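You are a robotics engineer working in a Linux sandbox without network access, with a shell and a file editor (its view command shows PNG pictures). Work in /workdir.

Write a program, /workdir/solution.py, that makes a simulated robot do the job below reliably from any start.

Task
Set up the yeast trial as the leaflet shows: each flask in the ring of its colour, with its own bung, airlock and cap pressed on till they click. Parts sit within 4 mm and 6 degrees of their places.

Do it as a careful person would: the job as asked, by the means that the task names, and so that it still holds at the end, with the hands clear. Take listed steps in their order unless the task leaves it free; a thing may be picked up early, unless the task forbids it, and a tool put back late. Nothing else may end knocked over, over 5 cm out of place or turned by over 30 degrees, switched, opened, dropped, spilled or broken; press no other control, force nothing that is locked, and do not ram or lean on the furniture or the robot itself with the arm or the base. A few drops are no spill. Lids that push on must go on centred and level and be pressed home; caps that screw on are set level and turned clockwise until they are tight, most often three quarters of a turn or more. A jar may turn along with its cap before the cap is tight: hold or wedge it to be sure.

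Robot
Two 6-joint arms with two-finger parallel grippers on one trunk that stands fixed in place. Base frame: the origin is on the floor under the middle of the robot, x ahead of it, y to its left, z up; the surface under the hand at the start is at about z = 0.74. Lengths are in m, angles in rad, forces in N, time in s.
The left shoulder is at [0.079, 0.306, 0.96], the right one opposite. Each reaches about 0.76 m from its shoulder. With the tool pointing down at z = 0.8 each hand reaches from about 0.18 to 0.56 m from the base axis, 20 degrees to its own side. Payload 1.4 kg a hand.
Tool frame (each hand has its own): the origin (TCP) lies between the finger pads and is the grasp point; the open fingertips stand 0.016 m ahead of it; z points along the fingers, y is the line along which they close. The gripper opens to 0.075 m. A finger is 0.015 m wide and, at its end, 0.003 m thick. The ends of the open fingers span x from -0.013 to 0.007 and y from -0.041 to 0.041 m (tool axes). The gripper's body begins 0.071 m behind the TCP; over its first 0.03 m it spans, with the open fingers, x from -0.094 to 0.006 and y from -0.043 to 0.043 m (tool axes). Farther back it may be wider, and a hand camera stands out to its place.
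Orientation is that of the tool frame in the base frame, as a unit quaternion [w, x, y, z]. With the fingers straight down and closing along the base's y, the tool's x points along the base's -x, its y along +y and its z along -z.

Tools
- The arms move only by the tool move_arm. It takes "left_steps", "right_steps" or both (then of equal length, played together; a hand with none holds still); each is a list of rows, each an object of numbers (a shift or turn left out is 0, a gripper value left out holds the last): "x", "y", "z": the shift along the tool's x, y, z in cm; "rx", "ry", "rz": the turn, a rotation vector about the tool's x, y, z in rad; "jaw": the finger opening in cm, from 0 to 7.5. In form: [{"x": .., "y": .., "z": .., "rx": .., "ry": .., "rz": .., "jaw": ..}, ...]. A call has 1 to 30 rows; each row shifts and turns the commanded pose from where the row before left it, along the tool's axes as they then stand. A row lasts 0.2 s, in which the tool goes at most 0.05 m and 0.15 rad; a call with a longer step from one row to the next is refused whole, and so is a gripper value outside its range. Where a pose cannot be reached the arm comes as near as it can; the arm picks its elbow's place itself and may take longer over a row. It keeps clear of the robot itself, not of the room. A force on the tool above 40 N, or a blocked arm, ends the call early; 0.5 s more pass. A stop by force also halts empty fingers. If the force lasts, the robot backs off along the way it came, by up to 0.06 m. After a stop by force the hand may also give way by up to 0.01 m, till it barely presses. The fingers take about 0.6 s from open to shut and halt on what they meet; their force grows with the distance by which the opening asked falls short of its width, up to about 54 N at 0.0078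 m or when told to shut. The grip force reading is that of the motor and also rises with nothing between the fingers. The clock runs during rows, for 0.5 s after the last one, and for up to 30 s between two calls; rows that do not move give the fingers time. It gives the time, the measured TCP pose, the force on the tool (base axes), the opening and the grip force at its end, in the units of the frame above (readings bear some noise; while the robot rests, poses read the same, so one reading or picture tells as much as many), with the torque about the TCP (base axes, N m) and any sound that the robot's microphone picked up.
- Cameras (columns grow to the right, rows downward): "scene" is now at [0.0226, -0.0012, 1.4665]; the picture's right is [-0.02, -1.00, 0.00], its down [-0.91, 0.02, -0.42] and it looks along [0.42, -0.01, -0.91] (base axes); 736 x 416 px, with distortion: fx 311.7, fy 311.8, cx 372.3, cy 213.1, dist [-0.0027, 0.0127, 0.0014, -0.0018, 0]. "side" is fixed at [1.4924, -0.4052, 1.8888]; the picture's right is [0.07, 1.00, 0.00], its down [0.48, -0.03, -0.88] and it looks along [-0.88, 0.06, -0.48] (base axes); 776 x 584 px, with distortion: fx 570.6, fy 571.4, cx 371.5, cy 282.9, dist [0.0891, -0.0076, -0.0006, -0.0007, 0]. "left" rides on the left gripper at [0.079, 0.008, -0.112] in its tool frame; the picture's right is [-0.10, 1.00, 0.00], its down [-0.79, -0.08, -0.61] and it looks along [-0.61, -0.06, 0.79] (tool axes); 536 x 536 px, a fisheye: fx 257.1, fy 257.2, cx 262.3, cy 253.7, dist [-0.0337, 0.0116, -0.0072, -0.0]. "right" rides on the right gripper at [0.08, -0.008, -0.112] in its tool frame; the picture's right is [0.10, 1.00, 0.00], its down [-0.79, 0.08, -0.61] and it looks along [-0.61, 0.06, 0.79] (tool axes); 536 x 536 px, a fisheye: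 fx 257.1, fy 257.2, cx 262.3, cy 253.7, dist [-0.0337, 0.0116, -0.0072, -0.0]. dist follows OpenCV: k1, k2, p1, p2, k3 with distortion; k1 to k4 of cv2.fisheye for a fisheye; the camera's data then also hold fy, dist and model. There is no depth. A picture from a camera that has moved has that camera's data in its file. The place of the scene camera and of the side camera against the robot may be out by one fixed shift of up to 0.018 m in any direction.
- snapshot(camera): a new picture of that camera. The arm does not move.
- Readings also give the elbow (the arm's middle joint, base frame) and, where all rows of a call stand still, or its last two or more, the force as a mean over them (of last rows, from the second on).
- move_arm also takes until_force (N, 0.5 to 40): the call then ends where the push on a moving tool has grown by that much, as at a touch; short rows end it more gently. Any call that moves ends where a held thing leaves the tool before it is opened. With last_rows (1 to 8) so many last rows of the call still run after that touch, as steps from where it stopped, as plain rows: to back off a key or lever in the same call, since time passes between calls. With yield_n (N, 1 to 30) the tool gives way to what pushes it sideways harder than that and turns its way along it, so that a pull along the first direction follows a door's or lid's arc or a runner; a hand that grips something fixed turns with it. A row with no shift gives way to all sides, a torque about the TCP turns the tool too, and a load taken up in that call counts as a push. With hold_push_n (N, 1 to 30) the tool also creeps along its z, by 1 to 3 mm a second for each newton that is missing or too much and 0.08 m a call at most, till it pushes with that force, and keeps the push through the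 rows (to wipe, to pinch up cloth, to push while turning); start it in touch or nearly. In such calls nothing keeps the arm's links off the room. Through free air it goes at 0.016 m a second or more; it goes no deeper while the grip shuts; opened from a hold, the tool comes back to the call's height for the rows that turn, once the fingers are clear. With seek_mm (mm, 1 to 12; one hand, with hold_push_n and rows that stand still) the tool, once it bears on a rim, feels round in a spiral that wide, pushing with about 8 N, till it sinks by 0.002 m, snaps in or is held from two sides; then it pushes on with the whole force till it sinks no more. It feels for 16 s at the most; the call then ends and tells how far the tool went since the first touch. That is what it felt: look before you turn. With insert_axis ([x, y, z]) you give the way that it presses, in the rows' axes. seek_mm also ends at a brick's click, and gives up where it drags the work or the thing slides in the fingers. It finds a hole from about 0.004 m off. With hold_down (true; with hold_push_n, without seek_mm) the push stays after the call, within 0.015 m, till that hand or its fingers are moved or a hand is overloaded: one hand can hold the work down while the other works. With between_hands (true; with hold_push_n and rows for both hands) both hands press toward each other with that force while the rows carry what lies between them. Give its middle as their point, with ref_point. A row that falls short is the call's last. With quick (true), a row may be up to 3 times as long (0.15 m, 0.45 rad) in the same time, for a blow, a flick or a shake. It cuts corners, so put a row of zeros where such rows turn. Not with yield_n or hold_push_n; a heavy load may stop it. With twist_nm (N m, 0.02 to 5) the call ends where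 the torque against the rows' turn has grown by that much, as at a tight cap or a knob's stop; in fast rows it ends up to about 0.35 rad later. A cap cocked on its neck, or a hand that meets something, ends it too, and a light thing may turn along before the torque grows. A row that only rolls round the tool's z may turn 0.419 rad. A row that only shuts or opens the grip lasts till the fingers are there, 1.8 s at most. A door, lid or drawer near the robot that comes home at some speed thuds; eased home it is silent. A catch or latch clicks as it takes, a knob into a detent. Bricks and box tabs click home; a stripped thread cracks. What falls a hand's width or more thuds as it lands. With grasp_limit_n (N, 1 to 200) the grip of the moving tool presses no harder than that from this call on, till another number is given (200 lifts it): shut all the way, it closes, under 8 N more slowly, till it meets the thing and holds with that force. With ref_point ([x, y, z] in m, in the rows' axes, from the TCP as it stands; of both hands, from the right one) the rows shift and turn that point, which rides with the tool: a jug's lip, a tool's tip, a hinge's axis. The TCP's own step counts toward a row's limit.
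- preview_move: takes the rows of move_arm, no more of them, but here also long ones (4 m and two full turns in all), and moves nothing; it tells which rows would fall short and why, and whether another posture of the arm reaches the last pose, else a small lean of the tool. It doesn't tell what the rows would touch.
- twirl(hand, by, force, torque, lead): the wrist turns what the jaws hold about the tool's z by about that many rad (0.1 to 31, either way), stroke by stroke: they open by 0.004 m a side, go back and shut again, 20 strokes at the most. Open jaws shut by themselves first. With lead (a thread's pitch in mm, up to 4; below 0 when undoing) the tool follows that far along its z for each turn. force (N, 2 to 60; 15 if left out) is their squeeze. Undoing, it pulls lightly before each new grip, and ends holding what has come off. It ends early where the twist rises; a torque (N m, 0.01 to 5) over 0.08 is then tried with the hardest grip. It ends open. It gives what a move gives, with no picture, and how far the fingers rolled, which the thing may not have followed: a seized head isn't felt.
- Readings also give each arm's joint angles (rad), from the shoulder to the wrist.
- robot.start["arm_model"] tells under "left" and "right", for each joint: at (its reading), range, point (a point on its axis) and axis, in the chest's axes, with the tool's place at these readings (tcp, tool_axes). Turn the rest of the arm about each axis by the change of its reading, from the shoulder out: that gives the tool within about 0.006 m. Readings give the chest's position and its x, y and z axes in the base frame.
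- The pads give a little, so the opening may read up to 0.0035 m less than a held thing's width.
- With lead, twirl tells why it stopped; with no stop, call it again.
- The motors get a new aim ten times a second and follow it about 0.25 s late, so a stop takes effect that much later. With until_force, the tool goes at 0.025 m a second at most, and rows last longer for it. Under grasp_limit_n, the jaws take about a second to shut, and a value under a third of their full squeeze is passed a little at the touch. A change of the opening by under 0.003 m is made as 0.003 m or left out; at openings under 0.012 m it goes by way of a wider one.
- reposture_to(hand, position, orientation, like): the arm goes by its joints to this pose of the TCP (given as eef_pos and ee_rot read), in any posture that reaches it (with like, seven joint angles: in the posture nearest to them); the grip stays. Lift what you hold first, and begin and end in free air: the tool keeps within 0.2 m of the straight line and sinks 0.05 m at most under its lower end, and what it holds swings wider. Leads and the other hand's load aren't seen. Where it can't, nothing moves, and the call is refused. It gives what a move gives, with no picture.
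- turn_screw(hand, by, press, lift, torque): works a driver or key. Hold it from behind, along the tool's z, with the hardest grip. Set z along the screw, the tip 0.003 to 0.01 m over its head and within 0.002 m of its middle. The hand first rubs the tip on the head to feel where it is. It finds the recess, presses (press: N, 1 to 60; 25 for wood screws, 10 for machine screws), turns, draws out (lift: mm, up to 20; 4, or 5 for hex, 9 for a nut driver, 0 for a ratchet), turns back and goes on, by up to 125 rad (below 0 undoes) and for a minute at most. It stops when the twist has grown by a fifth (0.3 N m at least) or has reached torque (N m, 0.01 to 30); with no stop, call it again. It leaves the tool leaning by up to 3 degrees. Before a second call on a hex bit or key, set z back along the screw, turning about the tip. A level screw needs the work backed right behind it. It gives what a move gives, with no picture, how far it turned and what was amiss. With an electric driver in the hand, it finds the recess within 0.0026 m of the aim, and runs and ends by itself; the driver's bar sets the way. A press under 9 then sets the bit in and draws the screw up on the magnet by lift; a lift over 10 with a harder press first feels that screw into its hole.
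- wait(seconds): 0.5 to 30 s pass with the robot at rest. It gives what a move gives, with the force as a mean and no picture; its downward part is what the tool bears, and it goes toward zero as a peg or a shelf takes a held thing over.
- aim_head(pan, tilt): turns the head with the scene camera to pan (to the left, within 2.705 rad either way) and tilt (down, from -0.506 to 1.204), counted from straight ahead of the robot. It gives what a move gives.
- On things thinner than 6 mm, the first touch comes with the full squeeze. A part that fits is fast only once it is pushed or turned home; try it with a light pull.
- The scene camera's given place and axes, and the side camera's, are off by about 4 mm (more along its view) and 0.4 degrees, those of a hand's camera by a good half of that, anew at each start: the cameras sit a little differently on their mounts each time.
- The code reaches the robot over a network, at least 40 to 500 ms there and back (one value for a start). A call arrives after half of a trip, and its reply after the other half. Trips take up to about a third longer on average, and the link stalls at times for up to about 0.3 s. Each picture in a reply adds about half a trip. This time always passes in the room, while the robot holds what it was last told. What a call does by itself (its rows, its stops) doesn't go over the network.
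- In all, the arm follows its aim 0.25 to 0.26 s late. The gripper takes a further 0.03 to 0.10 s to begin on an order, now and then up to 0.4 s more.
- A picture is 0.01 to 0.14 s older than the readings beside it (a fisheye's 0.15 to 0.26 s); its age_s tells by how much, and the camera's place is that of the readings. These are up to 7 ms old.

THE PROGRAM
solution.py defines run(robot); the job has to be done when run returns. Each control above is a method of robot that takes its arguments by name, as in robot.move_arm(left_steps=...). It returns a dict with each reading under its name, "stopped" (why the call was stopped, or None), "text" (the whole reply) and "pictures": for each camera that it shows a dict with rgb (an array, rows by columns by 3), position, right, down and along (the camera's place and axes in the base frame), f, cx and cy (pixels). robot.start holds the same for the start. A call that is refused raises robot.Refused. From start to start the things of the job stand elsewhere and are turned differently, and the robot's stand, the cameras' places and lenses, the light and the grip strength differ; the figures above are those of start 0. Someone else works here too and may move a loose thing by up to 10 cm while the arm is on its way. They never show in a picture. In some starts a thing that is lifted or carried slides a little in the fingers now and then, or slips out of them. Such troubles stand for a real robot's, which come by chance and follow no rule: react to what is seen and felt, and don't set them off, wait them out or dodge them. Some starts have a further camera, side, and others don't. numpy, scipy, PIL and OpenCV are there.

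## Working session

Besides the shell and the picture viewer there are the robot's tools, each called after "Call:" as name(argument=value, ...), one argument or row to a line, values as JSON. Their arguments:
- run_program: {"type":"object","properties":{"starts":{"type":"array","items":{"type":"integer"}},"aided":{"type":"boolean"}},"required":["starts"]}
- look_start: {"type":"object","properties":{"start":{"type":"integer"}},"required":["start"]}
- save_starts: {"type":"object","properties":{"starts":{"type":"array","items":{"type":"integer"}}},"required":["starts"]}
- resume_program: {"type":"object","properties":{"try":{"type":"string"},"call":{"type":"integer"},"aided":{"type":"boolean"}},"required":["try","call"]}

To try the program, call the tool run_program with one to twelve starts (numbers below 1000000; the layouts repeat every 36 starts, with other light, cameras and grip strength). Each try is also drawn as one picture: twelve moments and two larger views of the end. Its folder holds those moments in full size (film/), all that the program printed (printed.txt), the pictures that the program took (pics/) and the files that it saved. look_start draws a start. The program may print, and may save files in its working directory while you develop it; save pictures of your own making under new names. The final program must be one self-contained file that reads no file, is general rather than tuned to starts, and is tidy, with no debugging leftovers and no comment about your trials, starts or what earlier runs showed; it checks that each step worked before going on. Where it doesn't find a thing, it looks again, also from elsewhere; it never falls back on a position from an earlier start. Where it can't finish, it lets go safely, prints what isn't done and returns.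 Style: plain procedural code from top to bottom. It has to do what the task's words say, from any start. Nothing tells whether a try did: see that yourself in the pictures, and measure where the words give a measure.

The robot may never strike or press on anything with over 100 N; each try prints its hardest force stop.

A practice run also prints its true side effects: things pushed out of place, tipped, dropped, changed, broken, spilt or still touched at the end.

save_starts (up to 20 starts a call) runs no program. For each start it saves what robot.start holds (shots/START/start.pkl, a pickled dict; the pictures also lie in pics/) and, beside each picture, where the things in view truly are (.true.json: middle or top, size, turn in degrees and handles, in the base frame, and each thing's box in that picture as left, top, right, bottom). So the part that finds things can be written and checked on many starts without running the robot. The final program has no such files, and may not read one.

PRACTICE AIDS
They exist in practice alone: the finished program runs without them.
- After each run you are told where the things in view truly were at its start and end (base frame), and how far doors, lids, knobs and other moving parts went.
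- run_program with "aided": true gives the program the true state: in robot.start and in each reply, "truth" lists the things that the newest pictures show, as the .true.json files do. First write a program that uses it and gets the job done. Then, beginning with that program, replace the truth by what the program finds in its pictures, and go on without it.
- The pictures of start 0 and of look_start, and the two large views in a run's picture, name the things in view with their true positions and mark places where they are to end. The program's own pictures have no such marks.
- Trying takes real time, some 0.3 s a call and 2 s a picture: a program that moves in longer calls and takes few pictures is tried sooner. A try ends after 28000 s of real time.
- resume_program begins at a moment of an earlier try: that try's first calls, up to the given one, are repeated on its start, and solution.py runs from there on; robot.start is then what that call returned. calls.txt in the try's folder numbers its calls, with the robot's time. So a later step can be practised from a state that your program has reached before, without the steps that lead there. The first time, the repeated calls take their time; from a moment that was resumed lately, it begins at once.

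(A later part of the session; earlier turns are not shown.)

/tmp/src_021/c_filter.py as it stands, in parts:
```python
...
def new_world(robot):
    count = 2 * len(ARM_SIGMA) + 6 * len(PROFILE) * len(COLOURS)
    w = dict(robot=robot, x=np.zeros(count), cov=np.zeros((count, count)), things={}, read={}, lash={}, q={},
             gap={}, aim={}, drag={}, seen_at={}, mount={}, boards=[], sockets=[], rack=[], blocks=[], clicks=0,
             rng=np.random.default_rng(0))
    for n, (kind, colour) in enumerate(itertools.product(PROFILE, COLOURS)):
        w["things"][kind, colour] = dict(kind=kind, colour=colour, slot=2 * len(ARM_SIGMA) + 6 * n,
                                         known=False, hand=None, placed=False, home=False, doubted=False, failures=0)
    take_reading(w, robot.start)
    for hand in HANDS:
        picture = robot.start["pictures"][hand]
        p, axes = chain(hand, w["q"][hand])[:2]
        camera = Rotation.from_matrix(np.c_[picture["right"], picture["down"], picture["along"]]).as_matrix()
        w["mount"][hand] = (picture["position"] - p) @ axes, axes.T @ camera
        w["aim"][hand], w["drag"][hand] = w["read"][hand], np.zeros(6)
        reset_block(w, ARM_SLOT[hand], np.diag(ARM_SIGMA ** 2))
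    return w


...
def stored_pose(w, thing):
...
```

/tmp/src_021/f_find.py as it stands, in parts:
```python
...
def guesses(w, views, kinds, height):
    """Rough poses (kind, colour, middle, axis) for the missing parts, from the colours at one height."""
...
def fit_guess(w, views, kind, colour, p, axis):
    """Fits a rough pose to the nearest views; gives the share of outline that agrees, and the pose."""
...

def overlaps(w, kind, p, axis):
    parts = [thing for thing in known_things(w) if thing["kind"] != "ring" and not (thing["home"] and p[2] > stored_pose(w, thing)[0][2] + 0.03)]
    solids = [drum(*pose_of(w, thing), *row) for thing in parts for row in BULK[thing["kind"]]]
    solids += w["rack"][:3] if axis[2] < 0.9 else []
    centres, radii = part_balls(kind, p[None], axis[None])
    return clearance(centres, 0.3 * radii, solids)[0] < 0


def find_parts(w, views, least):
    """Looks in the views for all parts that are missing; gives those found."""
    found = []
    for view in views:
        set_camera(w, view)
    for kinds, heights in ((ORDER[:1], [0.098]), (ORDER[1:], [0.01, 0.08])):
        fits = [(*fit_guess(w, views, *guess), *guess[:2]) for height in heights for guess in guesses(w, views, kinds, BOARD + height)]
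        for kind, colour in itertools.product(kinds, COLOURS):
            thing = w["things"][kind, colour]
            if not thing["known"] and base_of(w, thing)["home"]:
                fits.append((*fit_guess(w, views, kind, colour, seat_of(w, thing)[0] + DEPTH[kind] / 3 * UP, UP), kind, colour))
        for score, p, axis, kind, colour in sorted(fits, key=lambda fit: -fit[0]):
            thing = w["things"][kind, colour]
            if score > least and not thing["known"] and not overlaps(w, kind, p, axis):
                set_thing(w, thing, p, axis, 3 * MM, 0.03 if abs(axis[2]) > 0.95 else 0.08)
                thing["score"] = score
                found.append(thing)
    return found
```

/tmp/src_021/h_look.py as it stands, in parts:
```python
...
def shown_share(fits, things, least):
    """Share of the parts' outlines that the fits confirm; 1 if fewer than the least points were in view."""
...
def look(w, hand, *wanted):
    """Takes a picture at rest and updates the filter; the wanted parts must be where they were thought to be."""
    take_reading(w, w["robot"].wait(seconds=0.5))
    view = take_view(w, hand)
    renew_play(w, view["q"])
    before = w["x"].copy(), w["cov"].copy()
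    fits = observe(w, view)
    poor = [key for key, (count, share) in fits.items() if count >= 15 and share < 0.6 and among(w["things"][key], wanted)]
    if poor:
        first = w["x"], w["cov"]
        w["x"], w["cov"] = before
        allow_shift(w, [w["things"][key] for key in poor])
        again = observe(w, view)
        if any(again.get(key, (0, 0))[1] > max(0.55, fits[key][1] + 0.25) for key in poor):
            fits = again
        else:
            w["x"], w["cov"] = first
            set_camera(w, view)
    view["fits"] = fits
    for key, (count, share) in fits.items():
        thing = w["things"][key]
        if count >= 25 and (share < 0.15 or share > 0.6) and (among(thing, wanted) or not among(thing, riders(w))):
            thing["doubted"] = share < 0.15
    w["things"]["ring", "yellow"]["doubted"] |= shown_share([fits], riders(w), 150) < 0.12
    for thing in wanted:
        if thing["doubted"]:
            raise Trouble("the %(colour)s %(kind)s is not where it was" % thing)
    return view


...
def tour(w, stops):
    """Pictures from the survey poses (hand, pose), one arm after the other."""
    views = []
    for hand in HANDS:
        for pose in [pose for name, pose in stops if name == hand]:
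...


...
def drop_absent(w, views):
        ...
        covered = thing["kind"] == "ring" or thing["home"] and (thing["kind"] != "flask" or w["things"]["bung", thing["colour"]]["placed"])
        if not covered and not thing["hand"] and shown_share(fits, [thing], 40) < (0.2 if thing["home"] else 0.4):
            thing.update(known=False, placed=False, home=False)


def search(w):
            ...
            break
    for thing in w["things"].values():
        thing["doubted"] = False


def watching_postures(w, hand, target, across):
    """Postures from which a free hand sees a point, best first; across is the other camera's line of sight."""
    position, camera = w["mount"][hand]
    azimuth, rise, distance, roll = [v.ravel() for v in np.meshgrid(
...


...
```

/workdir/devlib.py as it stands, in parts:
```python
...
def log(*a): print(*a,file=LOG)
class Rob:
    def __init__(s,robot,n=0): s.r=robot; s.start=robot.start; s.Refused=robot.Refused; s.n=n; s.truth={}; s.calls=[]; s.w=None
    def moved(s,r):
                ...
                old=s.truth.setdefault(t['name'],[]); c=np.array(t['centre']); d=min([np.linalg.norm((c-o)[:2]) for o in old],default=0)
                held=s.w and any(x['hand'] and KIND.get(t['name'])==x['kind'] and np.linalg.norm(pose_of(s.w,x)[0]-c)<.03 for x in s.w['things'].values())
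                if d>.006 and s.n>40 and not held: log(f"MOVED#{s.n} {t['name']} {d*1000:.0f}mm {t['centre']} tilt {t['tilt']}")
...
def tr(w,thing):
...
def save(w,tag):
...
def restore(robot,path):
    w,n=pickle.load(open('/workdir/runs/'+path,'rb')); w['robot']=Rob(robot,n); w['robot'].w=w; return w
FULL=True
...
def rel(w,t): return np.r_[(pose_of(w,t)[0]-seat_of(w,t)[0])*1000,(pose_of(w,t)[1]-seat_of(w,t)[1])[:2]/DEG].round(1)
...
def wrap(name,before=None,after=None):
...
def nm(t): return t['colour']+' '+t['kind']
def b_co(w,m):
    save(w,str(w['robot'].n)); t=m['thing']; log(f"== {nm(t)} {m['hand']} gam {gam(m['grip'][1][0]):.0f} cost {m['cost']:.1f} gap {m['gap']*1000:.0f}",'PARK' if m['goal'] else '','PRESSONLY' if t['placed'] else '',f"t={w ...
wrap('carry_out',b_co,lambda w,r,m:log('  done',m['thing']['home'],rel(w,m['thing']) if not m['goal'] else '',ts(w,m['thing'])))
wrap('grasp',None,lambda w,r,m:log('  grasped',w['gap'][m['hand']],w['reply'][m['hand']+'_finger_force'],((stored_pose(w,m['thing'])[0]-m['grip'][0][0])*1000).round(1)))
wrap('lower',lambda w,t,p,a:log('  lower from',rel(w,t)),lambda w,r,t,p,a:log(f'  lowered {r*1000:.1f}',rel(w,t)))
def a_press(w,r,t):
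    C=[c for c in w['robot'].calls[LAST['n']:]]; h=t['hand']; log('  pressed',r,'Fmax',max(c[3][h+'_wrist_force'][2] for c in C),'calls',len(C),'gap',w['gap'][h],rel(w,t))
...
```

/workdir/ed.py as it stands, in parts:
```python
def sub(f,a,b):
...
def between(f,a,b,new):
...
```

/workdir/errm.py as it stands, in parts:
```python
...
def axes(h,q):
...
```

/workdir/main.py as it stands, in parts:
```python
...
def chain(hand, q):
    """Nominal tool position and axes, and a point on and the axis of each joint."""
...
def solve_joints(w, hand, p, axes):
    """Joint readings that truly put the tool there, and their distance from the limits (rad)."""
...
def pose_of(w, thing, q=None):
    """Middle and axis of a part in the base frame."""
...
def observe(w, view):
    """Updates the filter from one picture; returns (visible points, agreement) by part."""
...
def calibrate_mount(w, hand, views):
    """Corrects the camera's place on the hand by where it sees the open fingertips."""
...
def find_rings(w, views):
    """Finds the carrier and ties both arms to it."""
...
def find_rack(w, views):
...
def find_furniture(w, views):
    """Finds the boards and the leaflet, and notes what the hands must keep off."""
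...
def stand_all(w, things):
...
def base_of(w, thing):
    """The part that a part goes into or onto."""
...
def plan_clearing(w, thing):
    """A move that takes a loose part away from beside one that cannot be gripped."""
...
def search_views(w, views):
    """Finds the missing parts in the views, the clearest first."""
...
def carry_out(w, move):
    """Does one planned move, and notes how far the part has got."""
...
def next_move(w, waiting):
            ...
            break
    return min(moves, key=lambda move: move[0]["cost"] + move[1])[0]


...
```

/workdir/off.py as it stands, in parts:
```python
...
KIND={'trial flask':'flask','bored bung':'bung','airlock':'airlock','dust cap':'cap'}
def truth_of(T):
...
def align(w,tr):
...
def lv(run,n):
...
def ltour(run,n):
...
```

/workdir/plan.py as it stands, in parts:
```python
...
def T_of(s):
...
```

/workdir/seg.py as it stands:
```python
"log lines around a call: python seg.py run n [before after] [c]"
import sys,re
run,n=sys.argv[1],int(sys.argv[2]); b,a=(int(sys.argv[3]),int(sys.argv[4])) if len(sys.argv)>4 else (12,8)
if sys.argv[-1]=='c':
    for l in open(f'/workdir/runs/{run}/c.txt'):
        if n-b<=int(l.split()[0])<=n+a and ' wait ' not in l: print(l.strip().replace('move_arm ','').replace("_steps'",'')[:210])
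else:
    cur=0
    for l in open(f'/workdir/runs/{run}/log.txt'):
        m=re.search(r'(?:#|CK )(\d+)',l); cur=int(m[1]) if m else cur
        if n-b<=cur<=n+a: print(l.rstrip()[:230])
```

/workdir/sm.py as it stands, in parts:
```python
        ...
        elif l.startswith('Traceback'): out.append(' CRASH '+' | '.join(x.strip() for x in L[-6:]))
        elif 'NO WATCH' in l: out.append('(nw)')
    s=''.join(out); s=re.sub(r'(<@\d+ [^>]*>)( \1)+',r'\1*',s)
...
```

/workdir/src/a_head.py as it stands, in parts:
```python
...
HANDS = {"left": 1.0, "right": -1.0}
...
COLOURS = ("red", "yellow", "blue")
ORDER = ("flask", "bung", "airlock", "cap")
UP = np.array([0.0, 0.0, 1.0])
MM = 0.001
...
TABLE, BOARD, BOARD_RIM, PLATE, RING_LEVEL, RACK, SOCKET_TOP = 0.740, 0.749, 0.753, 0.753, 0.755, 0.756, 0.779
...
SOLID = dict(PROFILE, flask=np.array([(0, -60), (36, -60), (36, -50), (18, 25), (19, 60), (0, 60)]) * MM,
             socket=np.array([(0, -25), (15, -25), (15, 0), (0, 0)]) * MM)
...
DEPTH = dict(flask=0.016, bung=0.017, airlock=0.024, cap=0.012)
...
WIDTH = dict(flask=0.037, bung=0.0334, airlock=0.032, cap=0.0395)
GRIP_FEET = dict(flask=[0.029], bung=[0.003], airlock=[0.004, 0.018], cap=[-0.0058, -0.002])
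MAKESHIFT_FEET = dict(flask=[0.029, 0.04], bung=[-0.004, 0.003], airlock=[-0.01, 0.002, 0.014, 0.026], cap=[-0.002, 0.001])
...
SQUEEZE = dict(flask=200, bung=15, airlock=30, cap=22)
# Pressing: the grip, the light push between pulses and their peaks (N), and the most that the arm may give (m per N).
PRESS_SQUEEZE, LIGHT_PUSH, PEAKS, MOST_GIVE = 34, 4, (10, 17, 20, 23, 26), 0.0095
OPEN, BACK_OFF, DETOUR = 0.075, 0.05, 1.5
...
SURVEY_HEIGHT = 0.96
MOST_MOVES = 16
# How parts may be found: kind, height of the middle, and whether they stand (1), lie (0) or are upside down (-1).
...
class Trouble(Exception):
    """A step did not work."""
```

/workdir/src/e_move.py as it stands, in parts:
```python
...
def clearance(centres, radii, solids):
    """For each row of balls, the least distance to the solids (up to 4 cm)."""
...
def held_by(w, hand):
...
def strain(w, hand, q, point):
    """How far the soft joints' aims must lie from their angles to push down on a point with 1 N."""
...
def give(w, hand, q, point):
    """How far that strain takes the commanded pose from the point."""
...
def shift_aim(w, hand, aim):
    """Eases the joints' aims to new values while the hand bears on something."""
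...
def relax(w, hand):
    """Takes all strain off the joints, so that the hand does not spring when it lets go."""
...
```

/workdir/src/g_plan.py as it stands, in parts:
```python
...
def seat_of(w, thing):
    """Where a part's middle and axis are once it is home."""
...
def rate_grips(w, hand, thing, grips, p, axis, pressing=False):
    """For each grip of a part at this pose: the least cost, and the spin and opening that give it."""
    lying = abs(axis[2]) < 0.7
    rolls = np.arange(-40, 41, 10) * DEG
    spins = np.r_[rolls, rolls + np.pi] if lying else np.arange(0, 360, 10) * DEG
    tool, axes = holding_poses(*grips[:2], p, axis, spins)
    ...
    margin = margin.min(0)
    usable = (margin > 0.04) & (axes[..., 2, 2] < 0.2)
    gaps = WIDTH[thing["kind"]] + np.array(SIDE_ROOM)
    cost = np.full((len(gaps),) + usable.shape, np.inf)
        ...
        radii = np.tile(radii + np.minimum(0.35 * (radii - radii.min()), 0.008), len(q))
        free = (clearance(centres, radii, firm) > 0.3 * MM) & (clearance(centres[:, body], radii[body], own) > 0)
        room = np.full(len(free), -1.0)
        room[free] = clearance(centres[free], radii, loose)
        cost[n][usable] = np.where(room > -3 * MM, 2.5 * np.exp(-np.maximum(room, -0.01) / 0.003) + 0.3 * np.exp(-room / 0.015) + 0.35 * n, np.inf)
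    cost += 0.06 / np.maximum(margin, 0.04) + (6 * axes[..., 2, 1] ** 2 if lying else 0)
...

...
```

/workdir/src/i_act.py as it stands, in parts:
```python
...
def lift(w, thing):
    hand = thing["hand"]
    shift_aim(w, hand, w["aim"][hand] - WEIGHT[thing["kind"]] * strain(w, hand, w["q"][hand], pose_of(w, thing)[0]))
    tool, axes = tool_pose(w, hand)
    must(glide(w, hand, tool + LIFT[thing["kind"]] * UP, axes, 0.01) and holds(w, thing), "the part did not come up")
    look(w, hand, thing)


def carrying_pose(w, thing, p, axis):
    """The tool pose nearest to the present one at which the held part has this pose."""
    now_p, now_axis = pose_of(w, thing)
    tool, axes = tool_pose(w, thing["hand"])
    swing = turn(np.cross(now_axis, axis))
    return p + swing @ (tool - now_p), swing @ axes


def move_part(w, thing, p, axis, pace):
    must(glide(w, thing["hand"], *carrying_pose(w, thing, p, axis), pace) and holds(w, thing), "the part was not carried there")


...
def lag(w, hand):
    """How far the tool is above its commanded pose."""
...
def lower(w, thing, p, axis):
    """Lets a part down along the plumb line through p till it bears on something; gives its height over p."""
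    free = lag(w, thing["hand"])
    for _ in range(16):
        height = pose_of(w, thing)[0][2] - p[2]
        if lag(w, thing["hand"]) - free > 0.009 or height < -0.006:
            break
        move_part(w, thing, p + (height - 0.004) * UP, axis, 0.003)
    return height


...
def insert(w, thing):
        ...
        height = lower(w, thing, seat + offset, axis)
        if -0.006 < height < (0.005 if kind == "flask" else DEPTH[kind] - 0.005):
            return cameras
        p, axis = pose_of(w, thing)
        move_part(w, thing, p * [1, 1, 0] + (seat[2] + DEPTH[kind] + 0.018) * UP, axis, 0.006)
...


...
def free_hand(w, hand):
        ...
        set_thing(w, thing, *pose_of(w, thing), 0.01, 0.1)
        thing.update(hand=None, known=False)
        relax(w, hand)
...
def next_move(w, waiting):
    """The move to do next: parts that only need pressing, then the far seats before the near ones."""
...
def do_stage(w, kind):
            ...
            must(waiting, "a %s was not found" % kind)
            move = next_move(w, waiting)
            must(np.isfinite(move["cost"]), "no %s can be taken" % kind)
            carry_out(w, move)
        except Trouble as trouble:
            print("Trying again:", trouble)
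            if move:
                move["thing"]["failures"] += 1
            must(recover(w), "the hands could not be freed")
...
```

View /workdir/view/s.png

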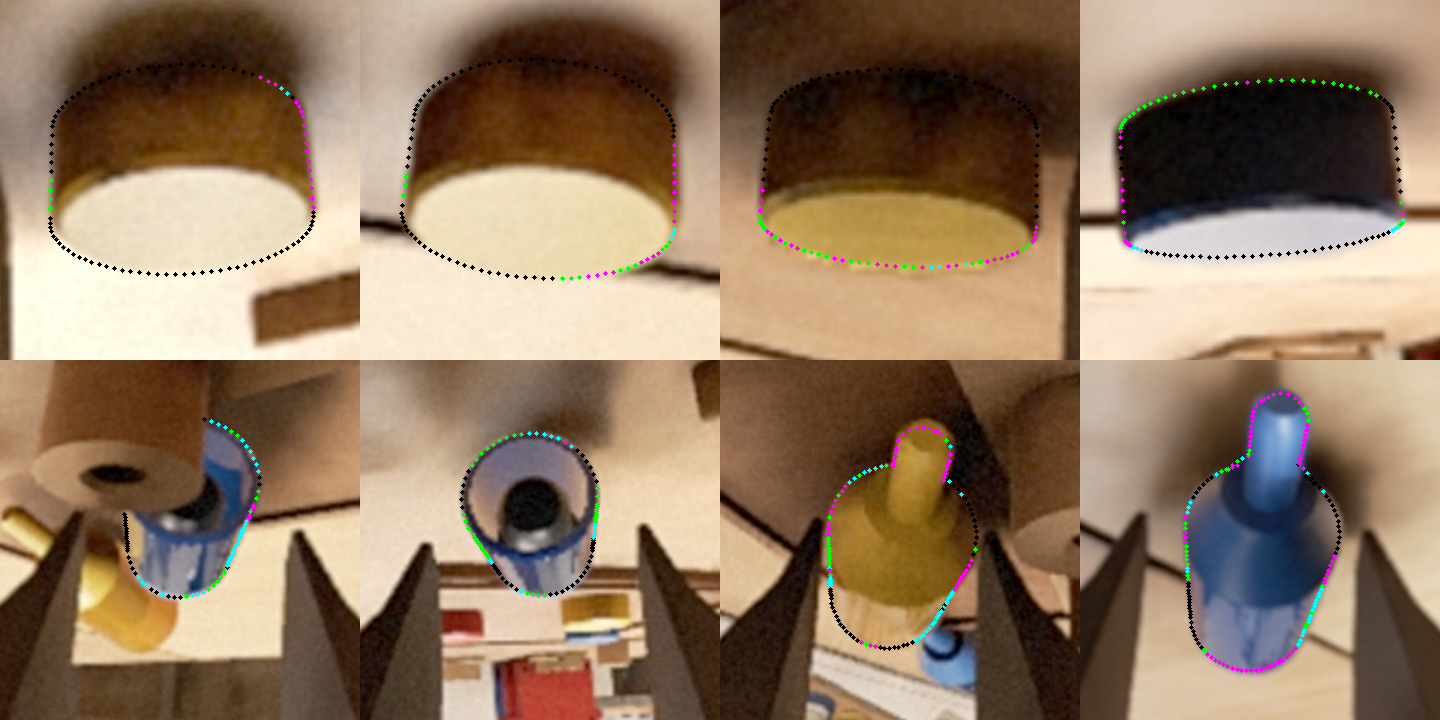

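```bash
cd /workdir; python seg.py 021_start15 570 70 65 | grep -v MOVED | cut -c1-200 | grep -v 'look#5[0-4]' ; echo; for r in 021_start0 021_start15 020_start8 021_start10; do grep -B14 -A1 -m1 -E 'did not click|does not go in' runs/$r/log.txt | grep -v MOVED | cut -c1-170 | sed "s/^/${r#*start} /" | tail -9; done
```

```text
  done True [0.2 0.1 0.2 0.1 0. ] ([0.323, 0.01, 0.907], 0)
CK 501
== red airlock right gam 98 cost 3.6 gap 50   t=738.5
  grasped 0.0307 29.6 [ 1.3  0.  -1.4]
PRINT Trying again: the grip does not reach
  lower from [ 110.6 -446.4 -127.1   53.7   19.7]
  lowered -0.8 [ 112.2 -448.  -138.3   53.7   19.5]
CK 536
== red airlock right gam 98 cost 3.5 gap 50   t=788.9
  grasped 0.0307 28.2 [2.6 0.  2. ]
  look#556 r ar135/0.93 [0.4mm 0.7d] ([0.507, -0.264, 0.823], 93)
PRINT Trying again: the grip does not reach
  lower from [ 112.6 -446.9 -126.4   53.6   19.8]
  lowered 0.1 [ 112.3 -446.6 -136.7   53.5   20. ]
  look#569 r ar136/0.90 [3.5mm 1.3d] ([0.508, -0.267, 0.771], 93)
CK 570
== red airlock right gam 98 cost 3.4 gap 50   t=834.8
  look#574 r ar129/0.96 [0.3mm 0.2d] ([0.508, -0.267, 0.771], 93)
  look#577 r ar139/0.96 [0.2mm 0.1d] ([0.508, -0.267, 0.771], 93)
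  look#580 r ar156/0.88 [0.2mm 0.1d] ([0.508, -0.267, 0.771], 93)
  grasped 0.0307 28.6 [1.3 0.  0. ]
  look#588 r ar134/0.96 [1.1mm 0.4d] ([0.506, -0.268, 0.825], 93)
  look#591 r br72/0.99 ar134/0.99 [0.2mm 0.1d] [0.4mm 0.1d] ([0.395, 0.183, 0.962], 3)
  look#595 l br33/0.91 ar90/0.89 [1.5mm 1.7d] [0.7mm 0.1d] ([0.395, 0.181, 0.941], 3)
  look#597 r br64/0.86 ar131/0.98 [0.2mm 0.1d] [0.1mm 0.2d] ([0.395, 0.181, 0.941], 3)
  look#601 l br32/0.91 ar92/0.95 [0.1mm 0.1d] [0.1mm 0.0d] ([0.393, 0.18, 0.941], 1)
  lower from [ 0.   0.  32.  -0.1 -0.7]
  lowered 0.2 [ 0.2  1.3  0.2 -0.3 -0.4]
  give 8.2
  #619 move_arm ["right hand out of reach, approached as far as the arm can: row 5 (row 5: the arm would meet the robot's body; short by 0.004 m and 0.017 rad)", 'heard: snap']
  pressed True Fmax 16.0 calls 7 gap 0.0304 [ 0.8  4.1 -1.4 -0.2  0.2]
  look#625 l br22/0.77 ar77/0.86 [1.6mm 0.2d] [1.3mm 0.1d] ([0.393, 0.182, 0.907], 0)
  look#627 r br31/1.00 ar88/1.00 [1.2mm 0.1d] [1.0mm 0.1d] ([0.393, 0.182, 0.907], 0)
  done True [ 0.   0.3 -0.7  0.1  0.1] ([0.393, 0.182, 0.907], 0)
CK 627
== red cap left gam 38 cost 0.5 gap 57   t=913.3
  look#633 l cr81/0.90 [0.0mm 0.0d] ([0.434, -0.14, 0.757], 0)

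0   look#256 r fr48/0.98 br51/0.98 bb38/0.11 [0.1mm 0.2d] [0.1mm 0.0d] ([0.309, 0.089, 0.895], 1)
0   lower from [ 0.2  0.4 22.7 -0.2  0.1]
0   lowered 10.5 [ 0.7 -0.3 10.5 -0.1  0.2]
0   give 2.9
0   pressed False Fmax 7.9 calls 9 gap 0.032 [ 0.6 -0.6  1.7 -0.4 -0.1]
0   look#275 r fr37/1.00 br35/0.94 bb38/0.05 [2.4mm 2.5d] [1.9mm 0.0d] ([0.31, 0.088, 0.874], 1)
0   look#277 l fr20/1.00 br40/0.95 [1.3mm 0.4d] [0.9mm 0.0d] ([0.31, 0.088, 0.874], 1)
0 PRINT Trying again: the red bung did not click
0 SEARCH 279 ['blue bung']
15   look#342 r fr48/1.00 br33/0.94 [8.7mm 12.8d] [0.1mm 0.0d] ([0.395, 0.187, 0.89], 15)
15   lower from [ 0.3 -0.4 22.2  0.1 -0.2]
15   lowered 11.0 [-0.1 -0.2 11.  -0.   0.4]
15   give 2.7
15   pressed False Fmax 5.0 calls 9 gap 0.0317 [ 1.1  0.4  1.4 -0.5  0.4]
15   look#362 r fr37/1.00 br33/0.91 [1.8mm 0.2d] [1.1mm 0.0d] ([0.394, 0.181, 0.874], 2)
15   look#364 l fr0/0.00 br44/1.00 [0.4mm 1.7d] [0.2mm 0.0d] ([0.394, 0.181, 0.874], 2)
15 PRINT Trying again: the red bung did not click
15 CK 366
8   look#352 r fr42/0.95 br20/0.90 [0.0mm 0.1d] [0.0mm 0.0d] ([0.361, -0.034, 0.896], 1)
8   lower from [-1.5  1.5 20.4 -0.  -0. ]
8   lowered 6.0 [-0.5  0.4  6.  -0.3  0.3]
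8   give 4.9
8   pressed False Fmax 5.7 calls 9 gap 0.0329 [-0.9 -0.6  3.  -0.6  0.8]
8   look#372 r fr33/0.94 br33/1.00 [0.5mm 0.9d] [0.1mm 0.0d] ([0.361, -0.034, 0.875], 1)
8   look#374 l fr41/0.88 br44/0.98 [0.6mm 1.5d] [1.1mm 0.0d] ([0.361, -0.034, 0.875], 1)
8 PRINT Trying again: the red bung did not click
8 CK 376
10   lower from [ 1.6  1.5 30.7 -0.  -0.2]
10   lowered 21.8 [ 0.7  3.2 21.8 -0.2 -0.3]
10   look#435 l bb37/0.89 ab94/0.98 [1.9mm 0.4d] [0.5mm 0.0d] ([0.588, 0.179, 0.939], 1)
10   look#437 r bb64/0.97 ab117/0.89 [1.9mm 0.5d] [0.1mm 0.0d] ([0.588, 0.179, 0.939], 1)
10   look#440 l bb35/0.94 ab89/1.00 [0.0mm 0.1d] [0.1mm 0.0d] ([0.583, 0.176, 0.939], 1)
10   lower from [-3.2 -0.7 30.4  0.4  0.2]
10   lowered 28.4 [-2.8 -1.2 28.4 -0.3 -0.2]
10 PRINT Trying again: the blue airlock does not go in
10   lower from [-274.2 -510.7 -128.3   32.6   46.8]
```

```bash
cd /workdir; python seg.py 021_start10 400 65 45 | grep -v MOVED | cut -c1-170
```

```text
  look#340 r fr42/0.93 br38/0.97 [1.2mm 0.2d] [0.9mm 0.1d] ([0.435, 0.072, 0.873], 3)
  look#342 l fr39/0.79 br38/1.00 [0.9mm 0.4d] [0.3mm 0.1d] ([0.435, 0.072, 0.873], 3)
  done True [-0.3 -0.4  0.6 -0.3 -0.2] ([0.435, 0.072, 0.873], 3)
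CK 342
== blue airlock right gam 90 cost 2.4 gap 50   t=475.6
  look#347 r ab134/0.82 [0.1mm 0.0d] ([0.317, -0.335, 0.768], 95)
  look#350 r ab147/0.80 [0.0mm 0.1d] ([0.317, -0.335, 0.768], 95)
  look#353 r ab163/0.65 [0.0mm 0.0d] ([0.317, -0.335, 0.768], 95)
  grasped 0.0312 29.4 [-0.6 -0.  -0.9]
  look#360 r ab115/0.92 [1.1mm 0.1d] ([0.316, -0.335, 0.822], 95)
  look#363 r bb70/0.96 ab116/0.77 [0.3mm 0.0d] [0.9mm 0.2d] ([0.589, 0.175, 0.961], 1)
  look#367 l bb38/0.89 ab95/0.99 [0.3mm 0.4d] [0.7mm 0.0d] ([0.586, 0.178, 0.945], 1)
  look#369 r bb64/0.95 ab117/0.85 [0.9mm 0.6d] [0.3mm 0.1d] ([0.585, 0.178, 0.945], 1)
  look#376 l bb35/1.00 ab89/0.99 [0.0mm 0.1d] [0.1mm 0.0d] ([0.586, 0.177, 0.937], 0)
  lower from [-0.1  0.2 29.3  0.2 -0.2]
  lowered 25.9 [-0.4 -0.2 25.9  0.2 -0.2]
  look#380 l bb38/0.89 ab96/0.99 [0.9mm 1.1d] [0.2mm 0.0d] ([0.585, 0.175, 0.94], 1)
  look#382 r bb62/1.00 ab117/0.85 [1.1mm 1.3d] [0.2mm 0.1d] ([0.585, 0.175, 0.94], 1)
  look#388 l bb34/1.00 ab90/0.97 [0.1mm 0.0d] [0.1mm 0.0d] ([0.585, 0.176, 0.937], 0)
  lower from [-1.5  1.2 28.   0.1  0.2]
  lowered 20.0 [-1.1  2.2 20.  -0.6 -0.4]
  look#398 l bb34/0.97 ab88/0.98 [2.0mm 1.3d] [0.4mm 0.0d] ([0.586, 0.177, 0.936], 1)
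  look#400 r bb63/0.98 ab119/0.88 [1.8mm 1.2d] [0.3mm 0.1d] ([0.586, 0.177, 0.936], 1)
  look#405 l bb38/0.89 ab94/0.97 [0.1mm 0.1d] [0.2mm 0.0d] ([0.586, 0.176, 0.94], 0)
  lower from [ 0.3 -1.8 30.9 -0.1 -0.2]
  lowered 20.1 [ 1.3 -2.2 20.1 -0.5 -0.3]
  look#416 l bb34/0.94 ab89/1.00 [1.1mm 1.3d] [0.2mm 0.0d] ([0.586, 0.174, 0.937], 1)
  look#418 r bb62/0.97 ab117/0.86 [1.1mm 1.2d] [0.7mm 0.0d] ([0.586, 0.174, 0.937], 1)
  look#425 l bb37/0.86 ab93/0.99 [0.1mm 0.0d] [0.1mm 0.0d] ([0.589, 0.178, 0.94], 1)
  lower from [ 1.6  1.5 30.7 -0.  -0.2]
  lowered 21.8 [ 0.7  3.2 21.8 -0.2 -0.3]
  look#435 l bb37/0.89 ab94/0.98 [1.9mm 0.4d] [0.5mm 0.0d] ([0.588, 0.179, 0.939], 1)
  look#437 r bb64/0.97 ab117/0.89 [1.9mm 0.5d] [0.1mm 0.0d] ([0.588, 0.179, 0.939], 1)
  look#440 l bb35/0.94 ab89/1.00 [0.0mm 0.1d] [0.1mm 0.0d] ([0.583, 0.176, 0.939], 1)
  lower from [-3.2 -0.7 30.4  0.4  0.2]
  lowered 28.4 [-2.8 -1.2 28.4 -0.3 -0.2]
PRINT Trying again: the blue airlock does not go in
  lower from [-274.2 -510.7 -128.3   32.6   46.8]
  lowered -0.3 [-273.  -511.1 -138.6   32.4   46.9]
```

```bash
cd /workdir; python seg.py 021_start10 385 16 12 c | cut -c1-130; OPENBLAS_NUM_THREADS=1 python - <<'E'
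from plan import *
for n in (376,388,405,425,440):
    w,v=lv('021_start10',n); h='right'; t=held_by(w,h)
    d=lambda a:(chain(h,w['read'][h])[0]-chain(h,a)[0])*1000
    print(n,'lag',d(w['aim'][h]).round(1),'less drag',d(w['aim'][h]-w['drag'][h]).round(1),'drag',(w['drag'][h]/DEG).round(2),'err',((w['aim'][h]-w['read'][h])/DEG).round(2))
print(d(w['read'][h]+JOINT_DRAG*[0,1,1,1,0,0]))
E
```

```text
370 {'right: 3} 520.3 r [0.5776, 0.1841, 0.9632] g0.0312 f29.7 F[-0.5, 0.5, -0.1] []
371 {'right: 2} 521.2 r [0.5783, 0.1832, 0.9631] g0.0312 f29.3 F[0.5, 0.3, 1.0] []
372 {'right: 2} 522.2 r [0.5797, 0.183, 0.9632] g0.0312 f30.2 F[-7.6, -3.7, -0.2] []
373 {'right: 2} 523.2 r [0.5796, 0.1818, 0.9616] g0.0312 f29.5 F[1.8, 2.2, -1.0] []
374 {'right: 2} 524.2 r [0.5799, 0.1813, 0.961] g0.0312 f29.6 F[-2.7, -0.5, -1.2] []
377 {'right: 3} 526.6 r [0.5796, 0.1808, 0.9577] g0.0312 f30.0 F[-2.0, -0.6, 0.2] []
378 {'right: 4} 528.0 r [0.5791, 0.1802, 0.9644] g0.0312 f30.2 F[0.4, 0.7, -1.1] []
383 {'right: 2} 531.6 r [0.5795, 0.1825, 0.9705] g0.0312 f29.7 F[-3.3, -1.9, 1.1] []
384 {'right: 3} 532.8 r [0.5791, 0.1831, 0.9655] g0.0312 f29.9 F[-0.2, -0.5, 0.0] []
385 {'right: 2} 533.8 r [0.5781, 0.184, 0.965] g0.0312 f29.4 F[0.2, 0.9, 0.5] []
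386 {'right: 2} 534.8 r [0.5772, 0.1836, 0.9608] g0.0312 f29.2 F[1.0, 0.3, 0.4] []
389 {'right: 2} 537.0 r [0.5767, 0.1842, 0.9591] g0.0312 f29.3 F[-4.3, -3.5, 0.2] []
390 {'right: 2} 538.0 r [0.5768, 0.1841, 0.9598] g0.0312 f30.2 F[-1.8, -1.1, -0.8] []
391 {'right: 2} 538.9 r [0.5764, 0.1851, 0.9601] g0.0312 f29.3 F[-2.3, -1.4, 0.4] []
392 {'right: 3} 540.1 r [0.5763, 0.1842, 0.9559] g0.0312 f29.8 F[-1.1, -0.8, 1.1] []
393 {'right: 3} 541.3 r [0.577, 0.184, 0.953] g0.0312 f30.3 F[-3.6, -2.2, 1.2] []
394 {'right: 3} 542.4 r [0.5785, 0.1843, 0.9529] g0.0312 f30.2 F[-0.4, -0.3, 1.7] []
395 {'right: 3} 543.6 r [0.5785, 0.1839, 0.9521] g0.0312 f29.8 F[-2.8, -1.7, 1.3] []
396 {'right: 5} 545.2 r [0.5781, 0.184, 0.9603] g0.0312 f30.2 F[-0.4, -0.3, -1.8] []
376 lag [-0.7  1.4 -4.5] less drag [-0.1  0.6  0. ] drag [-0.11 -0.3  -0.21  0.17 -0.25 -0.22] err [-0.22 -0.19 -0.33  0.05 -0.51  0.12]
388 lag [ 1.  -0.7  2.2] less drag [0.5 0.3 2.5] drag [ 0.12  0.   -0.13  0.17  0.2   0.22] err [ 0.12  0.03  0.3  -0.16  0.17  0.09]
405 lag [-1.5  1.1 -4.2] less drag [-1.1  0.7 -6.2] drag [-0.09  0.3  -0.28  0.17 -0.21  0.07] err [-0.22  0.04 -0.56 -0.13 -0.36  0.25]
425 lag [ 0.9 -0.7 -9.6] less drag [ 0.3 -0.1 -9.8] drag [ 0.11 -0.12  0.28 -0.17  0.24  0.09] err [ 0.12 -0.9   0.53 -0.86  0.25  0.18]
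440 lag [-0.2  1.1 -7.2] less drag [-0.6  0.4 -8.1] drag [-0.06 -0.06  0.28 -0.17 -0.16  0.22] err [-0.11 -0.61  0.52 -1.18 -0.07  0.43]
[0.543 0.358 6.24 ]
```

```bash
cd /workdir; python - <<'E'
from ed import *
sub('a_head.py','bung=[0.003], airlock','bung=[0.0045], airlock')
# lenient rating once a part is held
sub('g_plan.py','''    usable = (margin > 0.04) & (axes[..., 2, 2] < 0.2)
''','''    slack = 1.0 if thing["hand"] else 0.0
    usable = (margin > 0.04 * (1 - slack)) & (axes[..., 2, 2] < 0.2 + 0.1 * slack)
''')
sub('g_plan.py','''        free = (clearance(centres, radii, firm) > 0.3 * MM) & (clearance(centres[:, body], radii[body], own) > 0)
        room = np.full(len(free), -1.0)
        room[free] = clearance(centres[free], radii, loose)
        cost[n][usable] = np.where(room > -3 * MM, 2.5''','''        room = clearance(centres, radii, firm)
        free = (room > (0.3 - 3 * slack) * MM) & (clearance(centres[:, body], radii[body], own) > -0.01 * slack)
        room[free] = np.minimum(clearance(centres[free], radii, loose), np.where(room[free] < 0, room[free], 1))
        cost[n][usable] = np.where(free & (room > -(3 + 3 * slack) * MM), 2.5''')
sub('g_plan.py','''    """For each grip of a part at this pose: the least cost, and the spin and opening that give it."""''',
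'''    """For each grip of a part at this pose: the least cost, and the spin and opening that give it.

    The margins are smaller once the part is held, since a real grip is never quite the planned one.
    """''')
sub('i_act.py','''    free = lag(w, thing["hand"])
    for _ in range(16):
        height = pose_of(w, thing)[0][2] - p[2]
        if lag(w, thing["hand"]) - free > 0.009 or height < -0.006:
            break
        move_part(w, thing, p + (height - 0.004) * UP, axis, 0.003)
    return height
''','''    hand = thing["hand"]
    limit = lag(w, hand) + 0.004 + TOUCH * give(w, hand, w["q"][hand], p)
    for _ in range(18):
        height = pose_of(w, thing)[0][2] - p[2]
        if lag(w, hand) > limit or height < -0.006:
            break
        move_part(w, thing, p + (height - 0.004) * UP, axis, 0.003)
    return height


def ease_in(w, thing):
    """Leans lightly on a part that has caught at the mouth of its seat; gives its height over the seat."""
    hand, (p, axis) = thing["hand"], pose_of(w, thing)
    aim = solve_joints(w, hand, *carrying_pose(w, thing, p - 0.004 * UP, axis))[0] + w["read"][hand] - w["q"][hand]
    shift_aim(w, hand, aim + LIGHT_PUSH * strain(w, hand, aim, p))
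    relax(w, hand)
    return pose_of(w, thing)[0][2] - seat_of(w, thing)[0][2]
''')
sub('i_act.py','''        if -0.006 < height < (0.005 if kind == "flask" else DEPTH[kind] - 0.005):
            return cameras
''','''        entered = 0.005 if kind == "flask" else DEPTH[kind] - 0.005
        if kind != "flask" and height > entered:
            height = ease_in(w, thing)
        if -0.006 < height < entered:
            return cameras
''')
sub('a_head.py','''# Pressing: the grip, the light push between pulses and their peaks (N), and the most that the arm may give (m per N).
PRESS_SQUEEZE, LIGHT_PUSH, PEAKS, MOST_GIVE = 34, 4, (10, 17, 20, 23, 26), 0.0095''','''# Pressing: a touch, the grip, the light push between pulses and their peaks (N); the most that the arm may give (m per N).
TOUCH, PRESS_SQUEEZE, LIGHT_PUSH, PEAKS, MOST_GIVE = 1.7, 34, 4, (10, 17, 20, 23, 26), 0.0095''')
# plausibility of found poses
sub('f_find.py','''def overlaps(w''','''def oddness(kind, p, axis):
    """What a loose part's score loses by floating, by lying under the table or by being upside down."""
    lowest = p[2] + np.min(SOLID[kind][:, 1] * axis[2] - SOLID[kind][:, 0] * np.hypot(*axis[:2]))
    return np.clip(12 * max(lowest - RACK, TABLE - 0.004 - lowest), 0, 0.15) + 0.05 * (axis[2] < -0.7)


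def overlaps(w''')
sub('f_find.py','''        for kind, colour in itertools.product(kinds, COLOURS):
            thing = w["things"][kind, colour]
''','''        fits = [(score - oddness(kind, p, axis), p, axis, kind, colour) for score, p, axis, kind, colour in fits]
        for kind, colour in itertools.product(kinds, COLOURS):
            thing = w["things"][kind, colour]
''')
E
./build.sh; cat t2.py
```

```text
from off import *
for s in map(int,sys.argv[1:]):
    w,V,T=load(s); tr=truth_of(T)
    for h in HANDS: calibrate_mount(w,h,[v for v in V if v['hand']==h])
    find_rings(w,V); t0=time.time(); n=[]; find_rack(w,V)
    for least in (.62,.5,.4):
        F=find_parts(w,V,least); n.append(len(F))
        if n[-1]: [observe(w,v) for v in V]
    ok=find_furniture(w,V); stand_all(w,[t for t in known_things(w) if t['kind'] in ('flask','bung','cap')]); [observe(w,v) for v in V];  t1=time.time()
    f,th,sh=align(w,tr); out=f'{s} {t1-t0:.0f}s {n}'
    for k in ORDER:
        out+=' | '
        for c in COLOURS:
            t=w['things'][k,c]
            if not t['known']: out+=' MISSING'; continue
            p,a=pose_of(w,t); e=(f(p)-tr[k,c]['centre'])*1000; ti=np.degrees(np.arccos(a[2]))
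            out+=(f" {e.round().astype(int)}{ti:.0f}/{tr[k,c]['tilt']}" if abs(e).max()>3 or abs(ti-tr[k,c]['tilt'])>6 else '')
    al=sum([t or [] for t in T],[]); yaw=lambda F:np.degrees(np.arctan2(F[1,0],F[0,0]))+th; out+=f' {ok}'
    for p,F in w['boards']:
        b=min([t for t in al if t['name']=='parts board'],key=lambda t:np.linalg.norm(t['centre']-f(p))); out+=f" B{((f(p)-b['centre'])[:2]*1000).round()}{yaw(F)-b['yaw']-90:.0f}"
    b=[t for t in al if t['name']=='parts board' and t['size'][2]>.03][0]; out+=f" S{(((f(w['sockets'][1])-b['centre'])@spin(2,(b['yaw']+90)*DEG))[:2]*1000).round()}"
    b=[t for t in al if t['name']=='leaflet'][0]; L=w['blocks'][10]; p=L[0]-L[1]@[.06,0,.145]; out+=f" L{(((f(p)-b['centre'])@spin(2,(b['yaw']+90)*DEG))[:2]*1000).round()}{yaw(L[1])-b['yaw']-90:.0f}"
    K=[k for k in tr if k[0] in('cap','flask')]; A=np.array([f(pose_of(w,w['things'][k])[0])[:2] for k in K]); B=np.array([tr[k]['centre'][:2] for k in K]); out+=f" scale {np.sqrt(((A-A.mean(0))**2).sum()/((B-B.mean(0))**2).sum()):.4f} {th:.1f} {sh.round()}"
    print(out)
    pickle.dump(w|dict(robot=None),open(f'/tmp/w{s}.pkl','wb'))
```

```bash
cd /workdir; python - <<'E'
from ed import *
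sub('f_find.py','''        fits = [(*fit_guess(w, views, *guess), *guess[:2]) for height in heights for guess in guesses(w, views, kinds, BOARD + height)]
        fits = [(score - oddness(kind, p, axis), p, axis, kind, colour) for score, p, axis, kind, colour in fits]
        for kind, colour in itertools.product(kinds, COLOURS):
            thing = w["things"][kind, colour]
            if not thing["known"] and base_of(w, thing)["home"]:
                fits.append((*fit_guess(w, views, kind, colour, seat_of(w, thing)[0] + DEPTH[kind] / 3 * UP, UP), kind, colour))
''','''        missing = [key for key in itertools.product(kinds, COLOURS) if not w["things"][key]["known"]]
        rough = [guess for height in heights for guess in guesses(w, views, kinds, BOARD + height)]
        rough += [(*key, *stored_pose(w, w["things"][key])) for key in missing if stored_pose(w, w["things"][key])[1].any()]
        fits = [(*fit_guess(w, views, *guess), *guess[:2]) for guess in rough]
        fits = [(score - oddness(kind, p, axis), p, axis, kind, colour) for score, p, axis, kind, colour in fits]
        for key in [key for key in missing if base_of(w, w["things"][key])["home"]]:
            fits.append((*fit_guess(w, views, *key, seat_of(w, w["things"][key])[0] + DEPTH[key[0]] / 3 * UP, UP), *key))
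''')
sub('h_look.py','''        if thing["doubted"]:
            raise''','''        if thing["doubted"]:
            w["evidence"] = [] if thing["hand"] else [view]
            raise''')
sub('h_look.py','''        if not covered and not thing["hand"] and shown_share(fits, [thing], 40) < (0.2 if thing["home"] else 0.4):
            thing.update(known=False, placed=False, home=False)
''','''        absent = shown_share(fits, [thing], 40) < (0.2 if thing["home"] else 0.4) or thing["doubted"] and not thing["home"]
        if absent and not covered and not thing["hand"]:
            thing.update(known=False, placed=False, home=False)
        thing["doubted"] = False
''')
sub('h_look.py','''    views = []
    for batch in''','''    views, w["evidence"] = w["evidence"], []
    for batch in''')
sub('h_look.py','''    for thing in w["things"].values():
        thing["doubted"] = False


def watching''','''

def watching''')
sub('i_act.py','thing.update(hand=None, known=False)','thing.update(hand=None, known=False, doubted=False)')
sub('c_filter.py','blocks=[], clicks=0,\n             rng','blocks=[], clicks=0,\n             evidence=[], rng')
sub('i_act.py','''            move = next_move(w, waiting)
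''','''            move = next_move(w, waiting)
            for thing in waiting:
                if np.isinf(move["cost"]):
                    thing["doubted"] = stuck
                    move = plan_clearing(w, thing)
            stuck = np.isinf(move["cost"])
''')
E
grep -n "stuck" src/i_act.py; sed -n '/^def do_stage/,/^def run/p' src/i_act.py
```

```text
312:                    thing["doubted"] = stuck
314:            stuck = np.isinf(move["cost"])
def do_stage(w, kind):
    """Brings all three parts of a kind home."""
    for _ in range(MOST_MOVES):
        waiting = [w["things"][kind, colour] for colour in COLOURS if not w["things"][kind, colour]["home"]]
        if not waiting:
            return
        move = None
        try:
            if any(thing["doubted"] for thing in known_things(w)) or not all(thing["known"] for thing in waiting):
                search(w)
            waiting = [thing for thing in waiting if thing["known"]]
            must(waiting, "a %s was not found" % kind)
            move = next_move(w, waiting)
            for thing in waiting:
                if np.isinf(move["cost"]):
                    thing["doubted"] = stuck
                    move = plan_clearing(w, thing)
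            stuck = np.isinf(move["cost"])
            must(np.isfinite(move["cost"]), "no %s can be taken" % kind)
            carry_out(w, move)
        except Trouble as trouble:
            print("Trying again:", trouble)
            if move:
                move["thing"]["failures"] += 1
            must(recover(w), "the hands could not be freed")
    raise Trouble("too many tries")


def run(robot):
```

```bash
cd /workdir; python - <<'E'
from ed import *
between('i_act.py','            for thing in waiting:\n                if np.isinf(move["cost"]):\n                    thing["doubted"] = stuck','            carry_out(w, move)','')
sub('i_act.py','''    return min(moves, key=lambda move: move[0]["cost"] + move[1])[0]
''','''    move = min(moves, key=lambda move: move[0]["cost"] + move[1])[0]
    for thing in waiting:
        if np.isinf(move["cost"]):
            move = plan_clearing(w, thing)
    if np.isinf(move["cost"]):
        for thing in waiting:
            thing["doubted"] = True
        raise Trouble("no %(kind)s can be taken" % waiting[0])
    return move
''')
sub('a_head.py','MOST_MOVES = 16','MOST_MOVES = 20')
s=open('devlib.py').read()
s=s.replace("held=s.w and any(x['hand'] and KIND.get(t['name'])==x['kind'] and np.linalg.norm(pose_of(s.w,x)[0]-c)<.03 for x in s.w['things'].values())","held=KIND.get(t['name'],1)==s.active or len(old)<(3 if t['name'] in KIND else 2 if 'board' in t['name'] else 1) and d>.1")
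s=s.replace("s.calls=[]; s.w=None","s.calls=[]; s.w=None; s.active=None")
s=s.replace("def b_co(w,m):\n    save(","def b_co(w,m):\n    w['robot'].active=None; save(")
s=s.replace("wrap('grasp',None,lambda w,r,m:log(","wrap('grasp',None,lambda w,r,m:setattr(w['robot'],'active',m['thing']['kind']) or log(")
s=s.replace("def a_press(","wrap('ease_in',None,lambda w,r,t:log(f'  EASED {r*1000:.1f}',rel(w,t)))\ndef a_press(")
s=s.replace("w['robot']=Rob(robot,n);","w.setdefault('evidence',[]); w['robot']=Rob(robot,n);")
open('devlib.py','w').write(s)
s=open('sm.py').read()
s=s.replace("        elif 'NO WATCH'","        elif 'EASED' in l: out.append('(e'+l.split()[1]+')')\n        elif 'NO WATCH'")
open('sm.py','w').write(s)
E
./build.sh; sed -n '/^def do_stage/,/^def run/p' main.py | head -22; cat > t15.py <<'E'
"re-run detection on a run's survey tour: python t15.py run..."
from plan import *
for run in sys.argv[1:]:
    f=sorted(glob.glob(f'runs/{run}/tour*'))[0]; w,V=ltour(run,int(f[-7:-4])); w.setdefault('evidence',[]); s=int(run.split('start')[1])%36; tr=truth_of([T_of(s)]); t0=time.time()
    for h in HANDS: calibrate_mount(w,h,[v for v in V if v['hand']==h])
    find_rings(w,V); find_rack(w,V); F=search_views(w,V); ok=find_furniture(w,V); stand_all(w,F); [observe(w,v) for v in V]
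    f,th,sh=align(w,tr); out=f'{run} {time.time()-t0:.0f}s {ok}'
    for k in ORDER:
        out+=' |'
        for c in COLOURS:
            t=w['things'][k,c]
            if not t['known']: out+=' MISSING'; continue
            p,a=pose_of(w,t); e=(f(p)-tr[k,c]['centre'])*1000; ti=np.degrees(np.arccos(a[2]))
            out+=(f" {c[0]}{e.round().astype(int)}{ti:.0f}/{tr[k,c]['tilt']}s{t['score']:.2f}" if abs(e).max()>4 or abs(ti-tr[k,c]['tilt'])>6 or t['score']<.5 else '')
    print(out,flush=True)
E
export OPENBLAS_NUM_THREADS=1; python t15.py 021_start{13,0,1,4,9,10} & python t15.py 021_start{11,12,14,15,16,17}; wait
```

```text
def do_stage(w, kind):
    """Brings all three parts of a kind home."""
    for _ in range(MOST_MOVES):
        waiting = [w["things"][kind, colour] for colour in COLOURS if not w["things"][kind, colour]["home"]]
        if not waiting:
            return
        move = None
        try:
            if any(thing["doubted"] for thing in known_things(w)) or not all(thing["known"] for thing in waiting):
                search(w)
            waiting = [thing for thing in waiting if thing["known"]]
            must(waiting, "a %s was not found" % kind)
            move = next_move(w, waiting)
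            carry_out(w, move)
        except Trouble as trouble:
            print("Trying again:", trouble)
            if move:
                move["thing"]["failures"] += 1
            must(recover(w), "the hands could not be freed")
    raise Trouble("too many tries")


021_start13 36s True | | | |
021_start11 38s True | | | |
021_start12 25s True | | | |
021_start0 37s True | | b[-2  0 -3]97/75s0.55 | |
021_start14 26s True | | | |
021_start1 32s True | | | |
021_start15 29s True | | | |
021_start4 27s True | | | |
021_start16 30s True | | | |
021_start9 31s True | | | |
021_start17 27s True | | | |
021_start10 24s True | | | |
```

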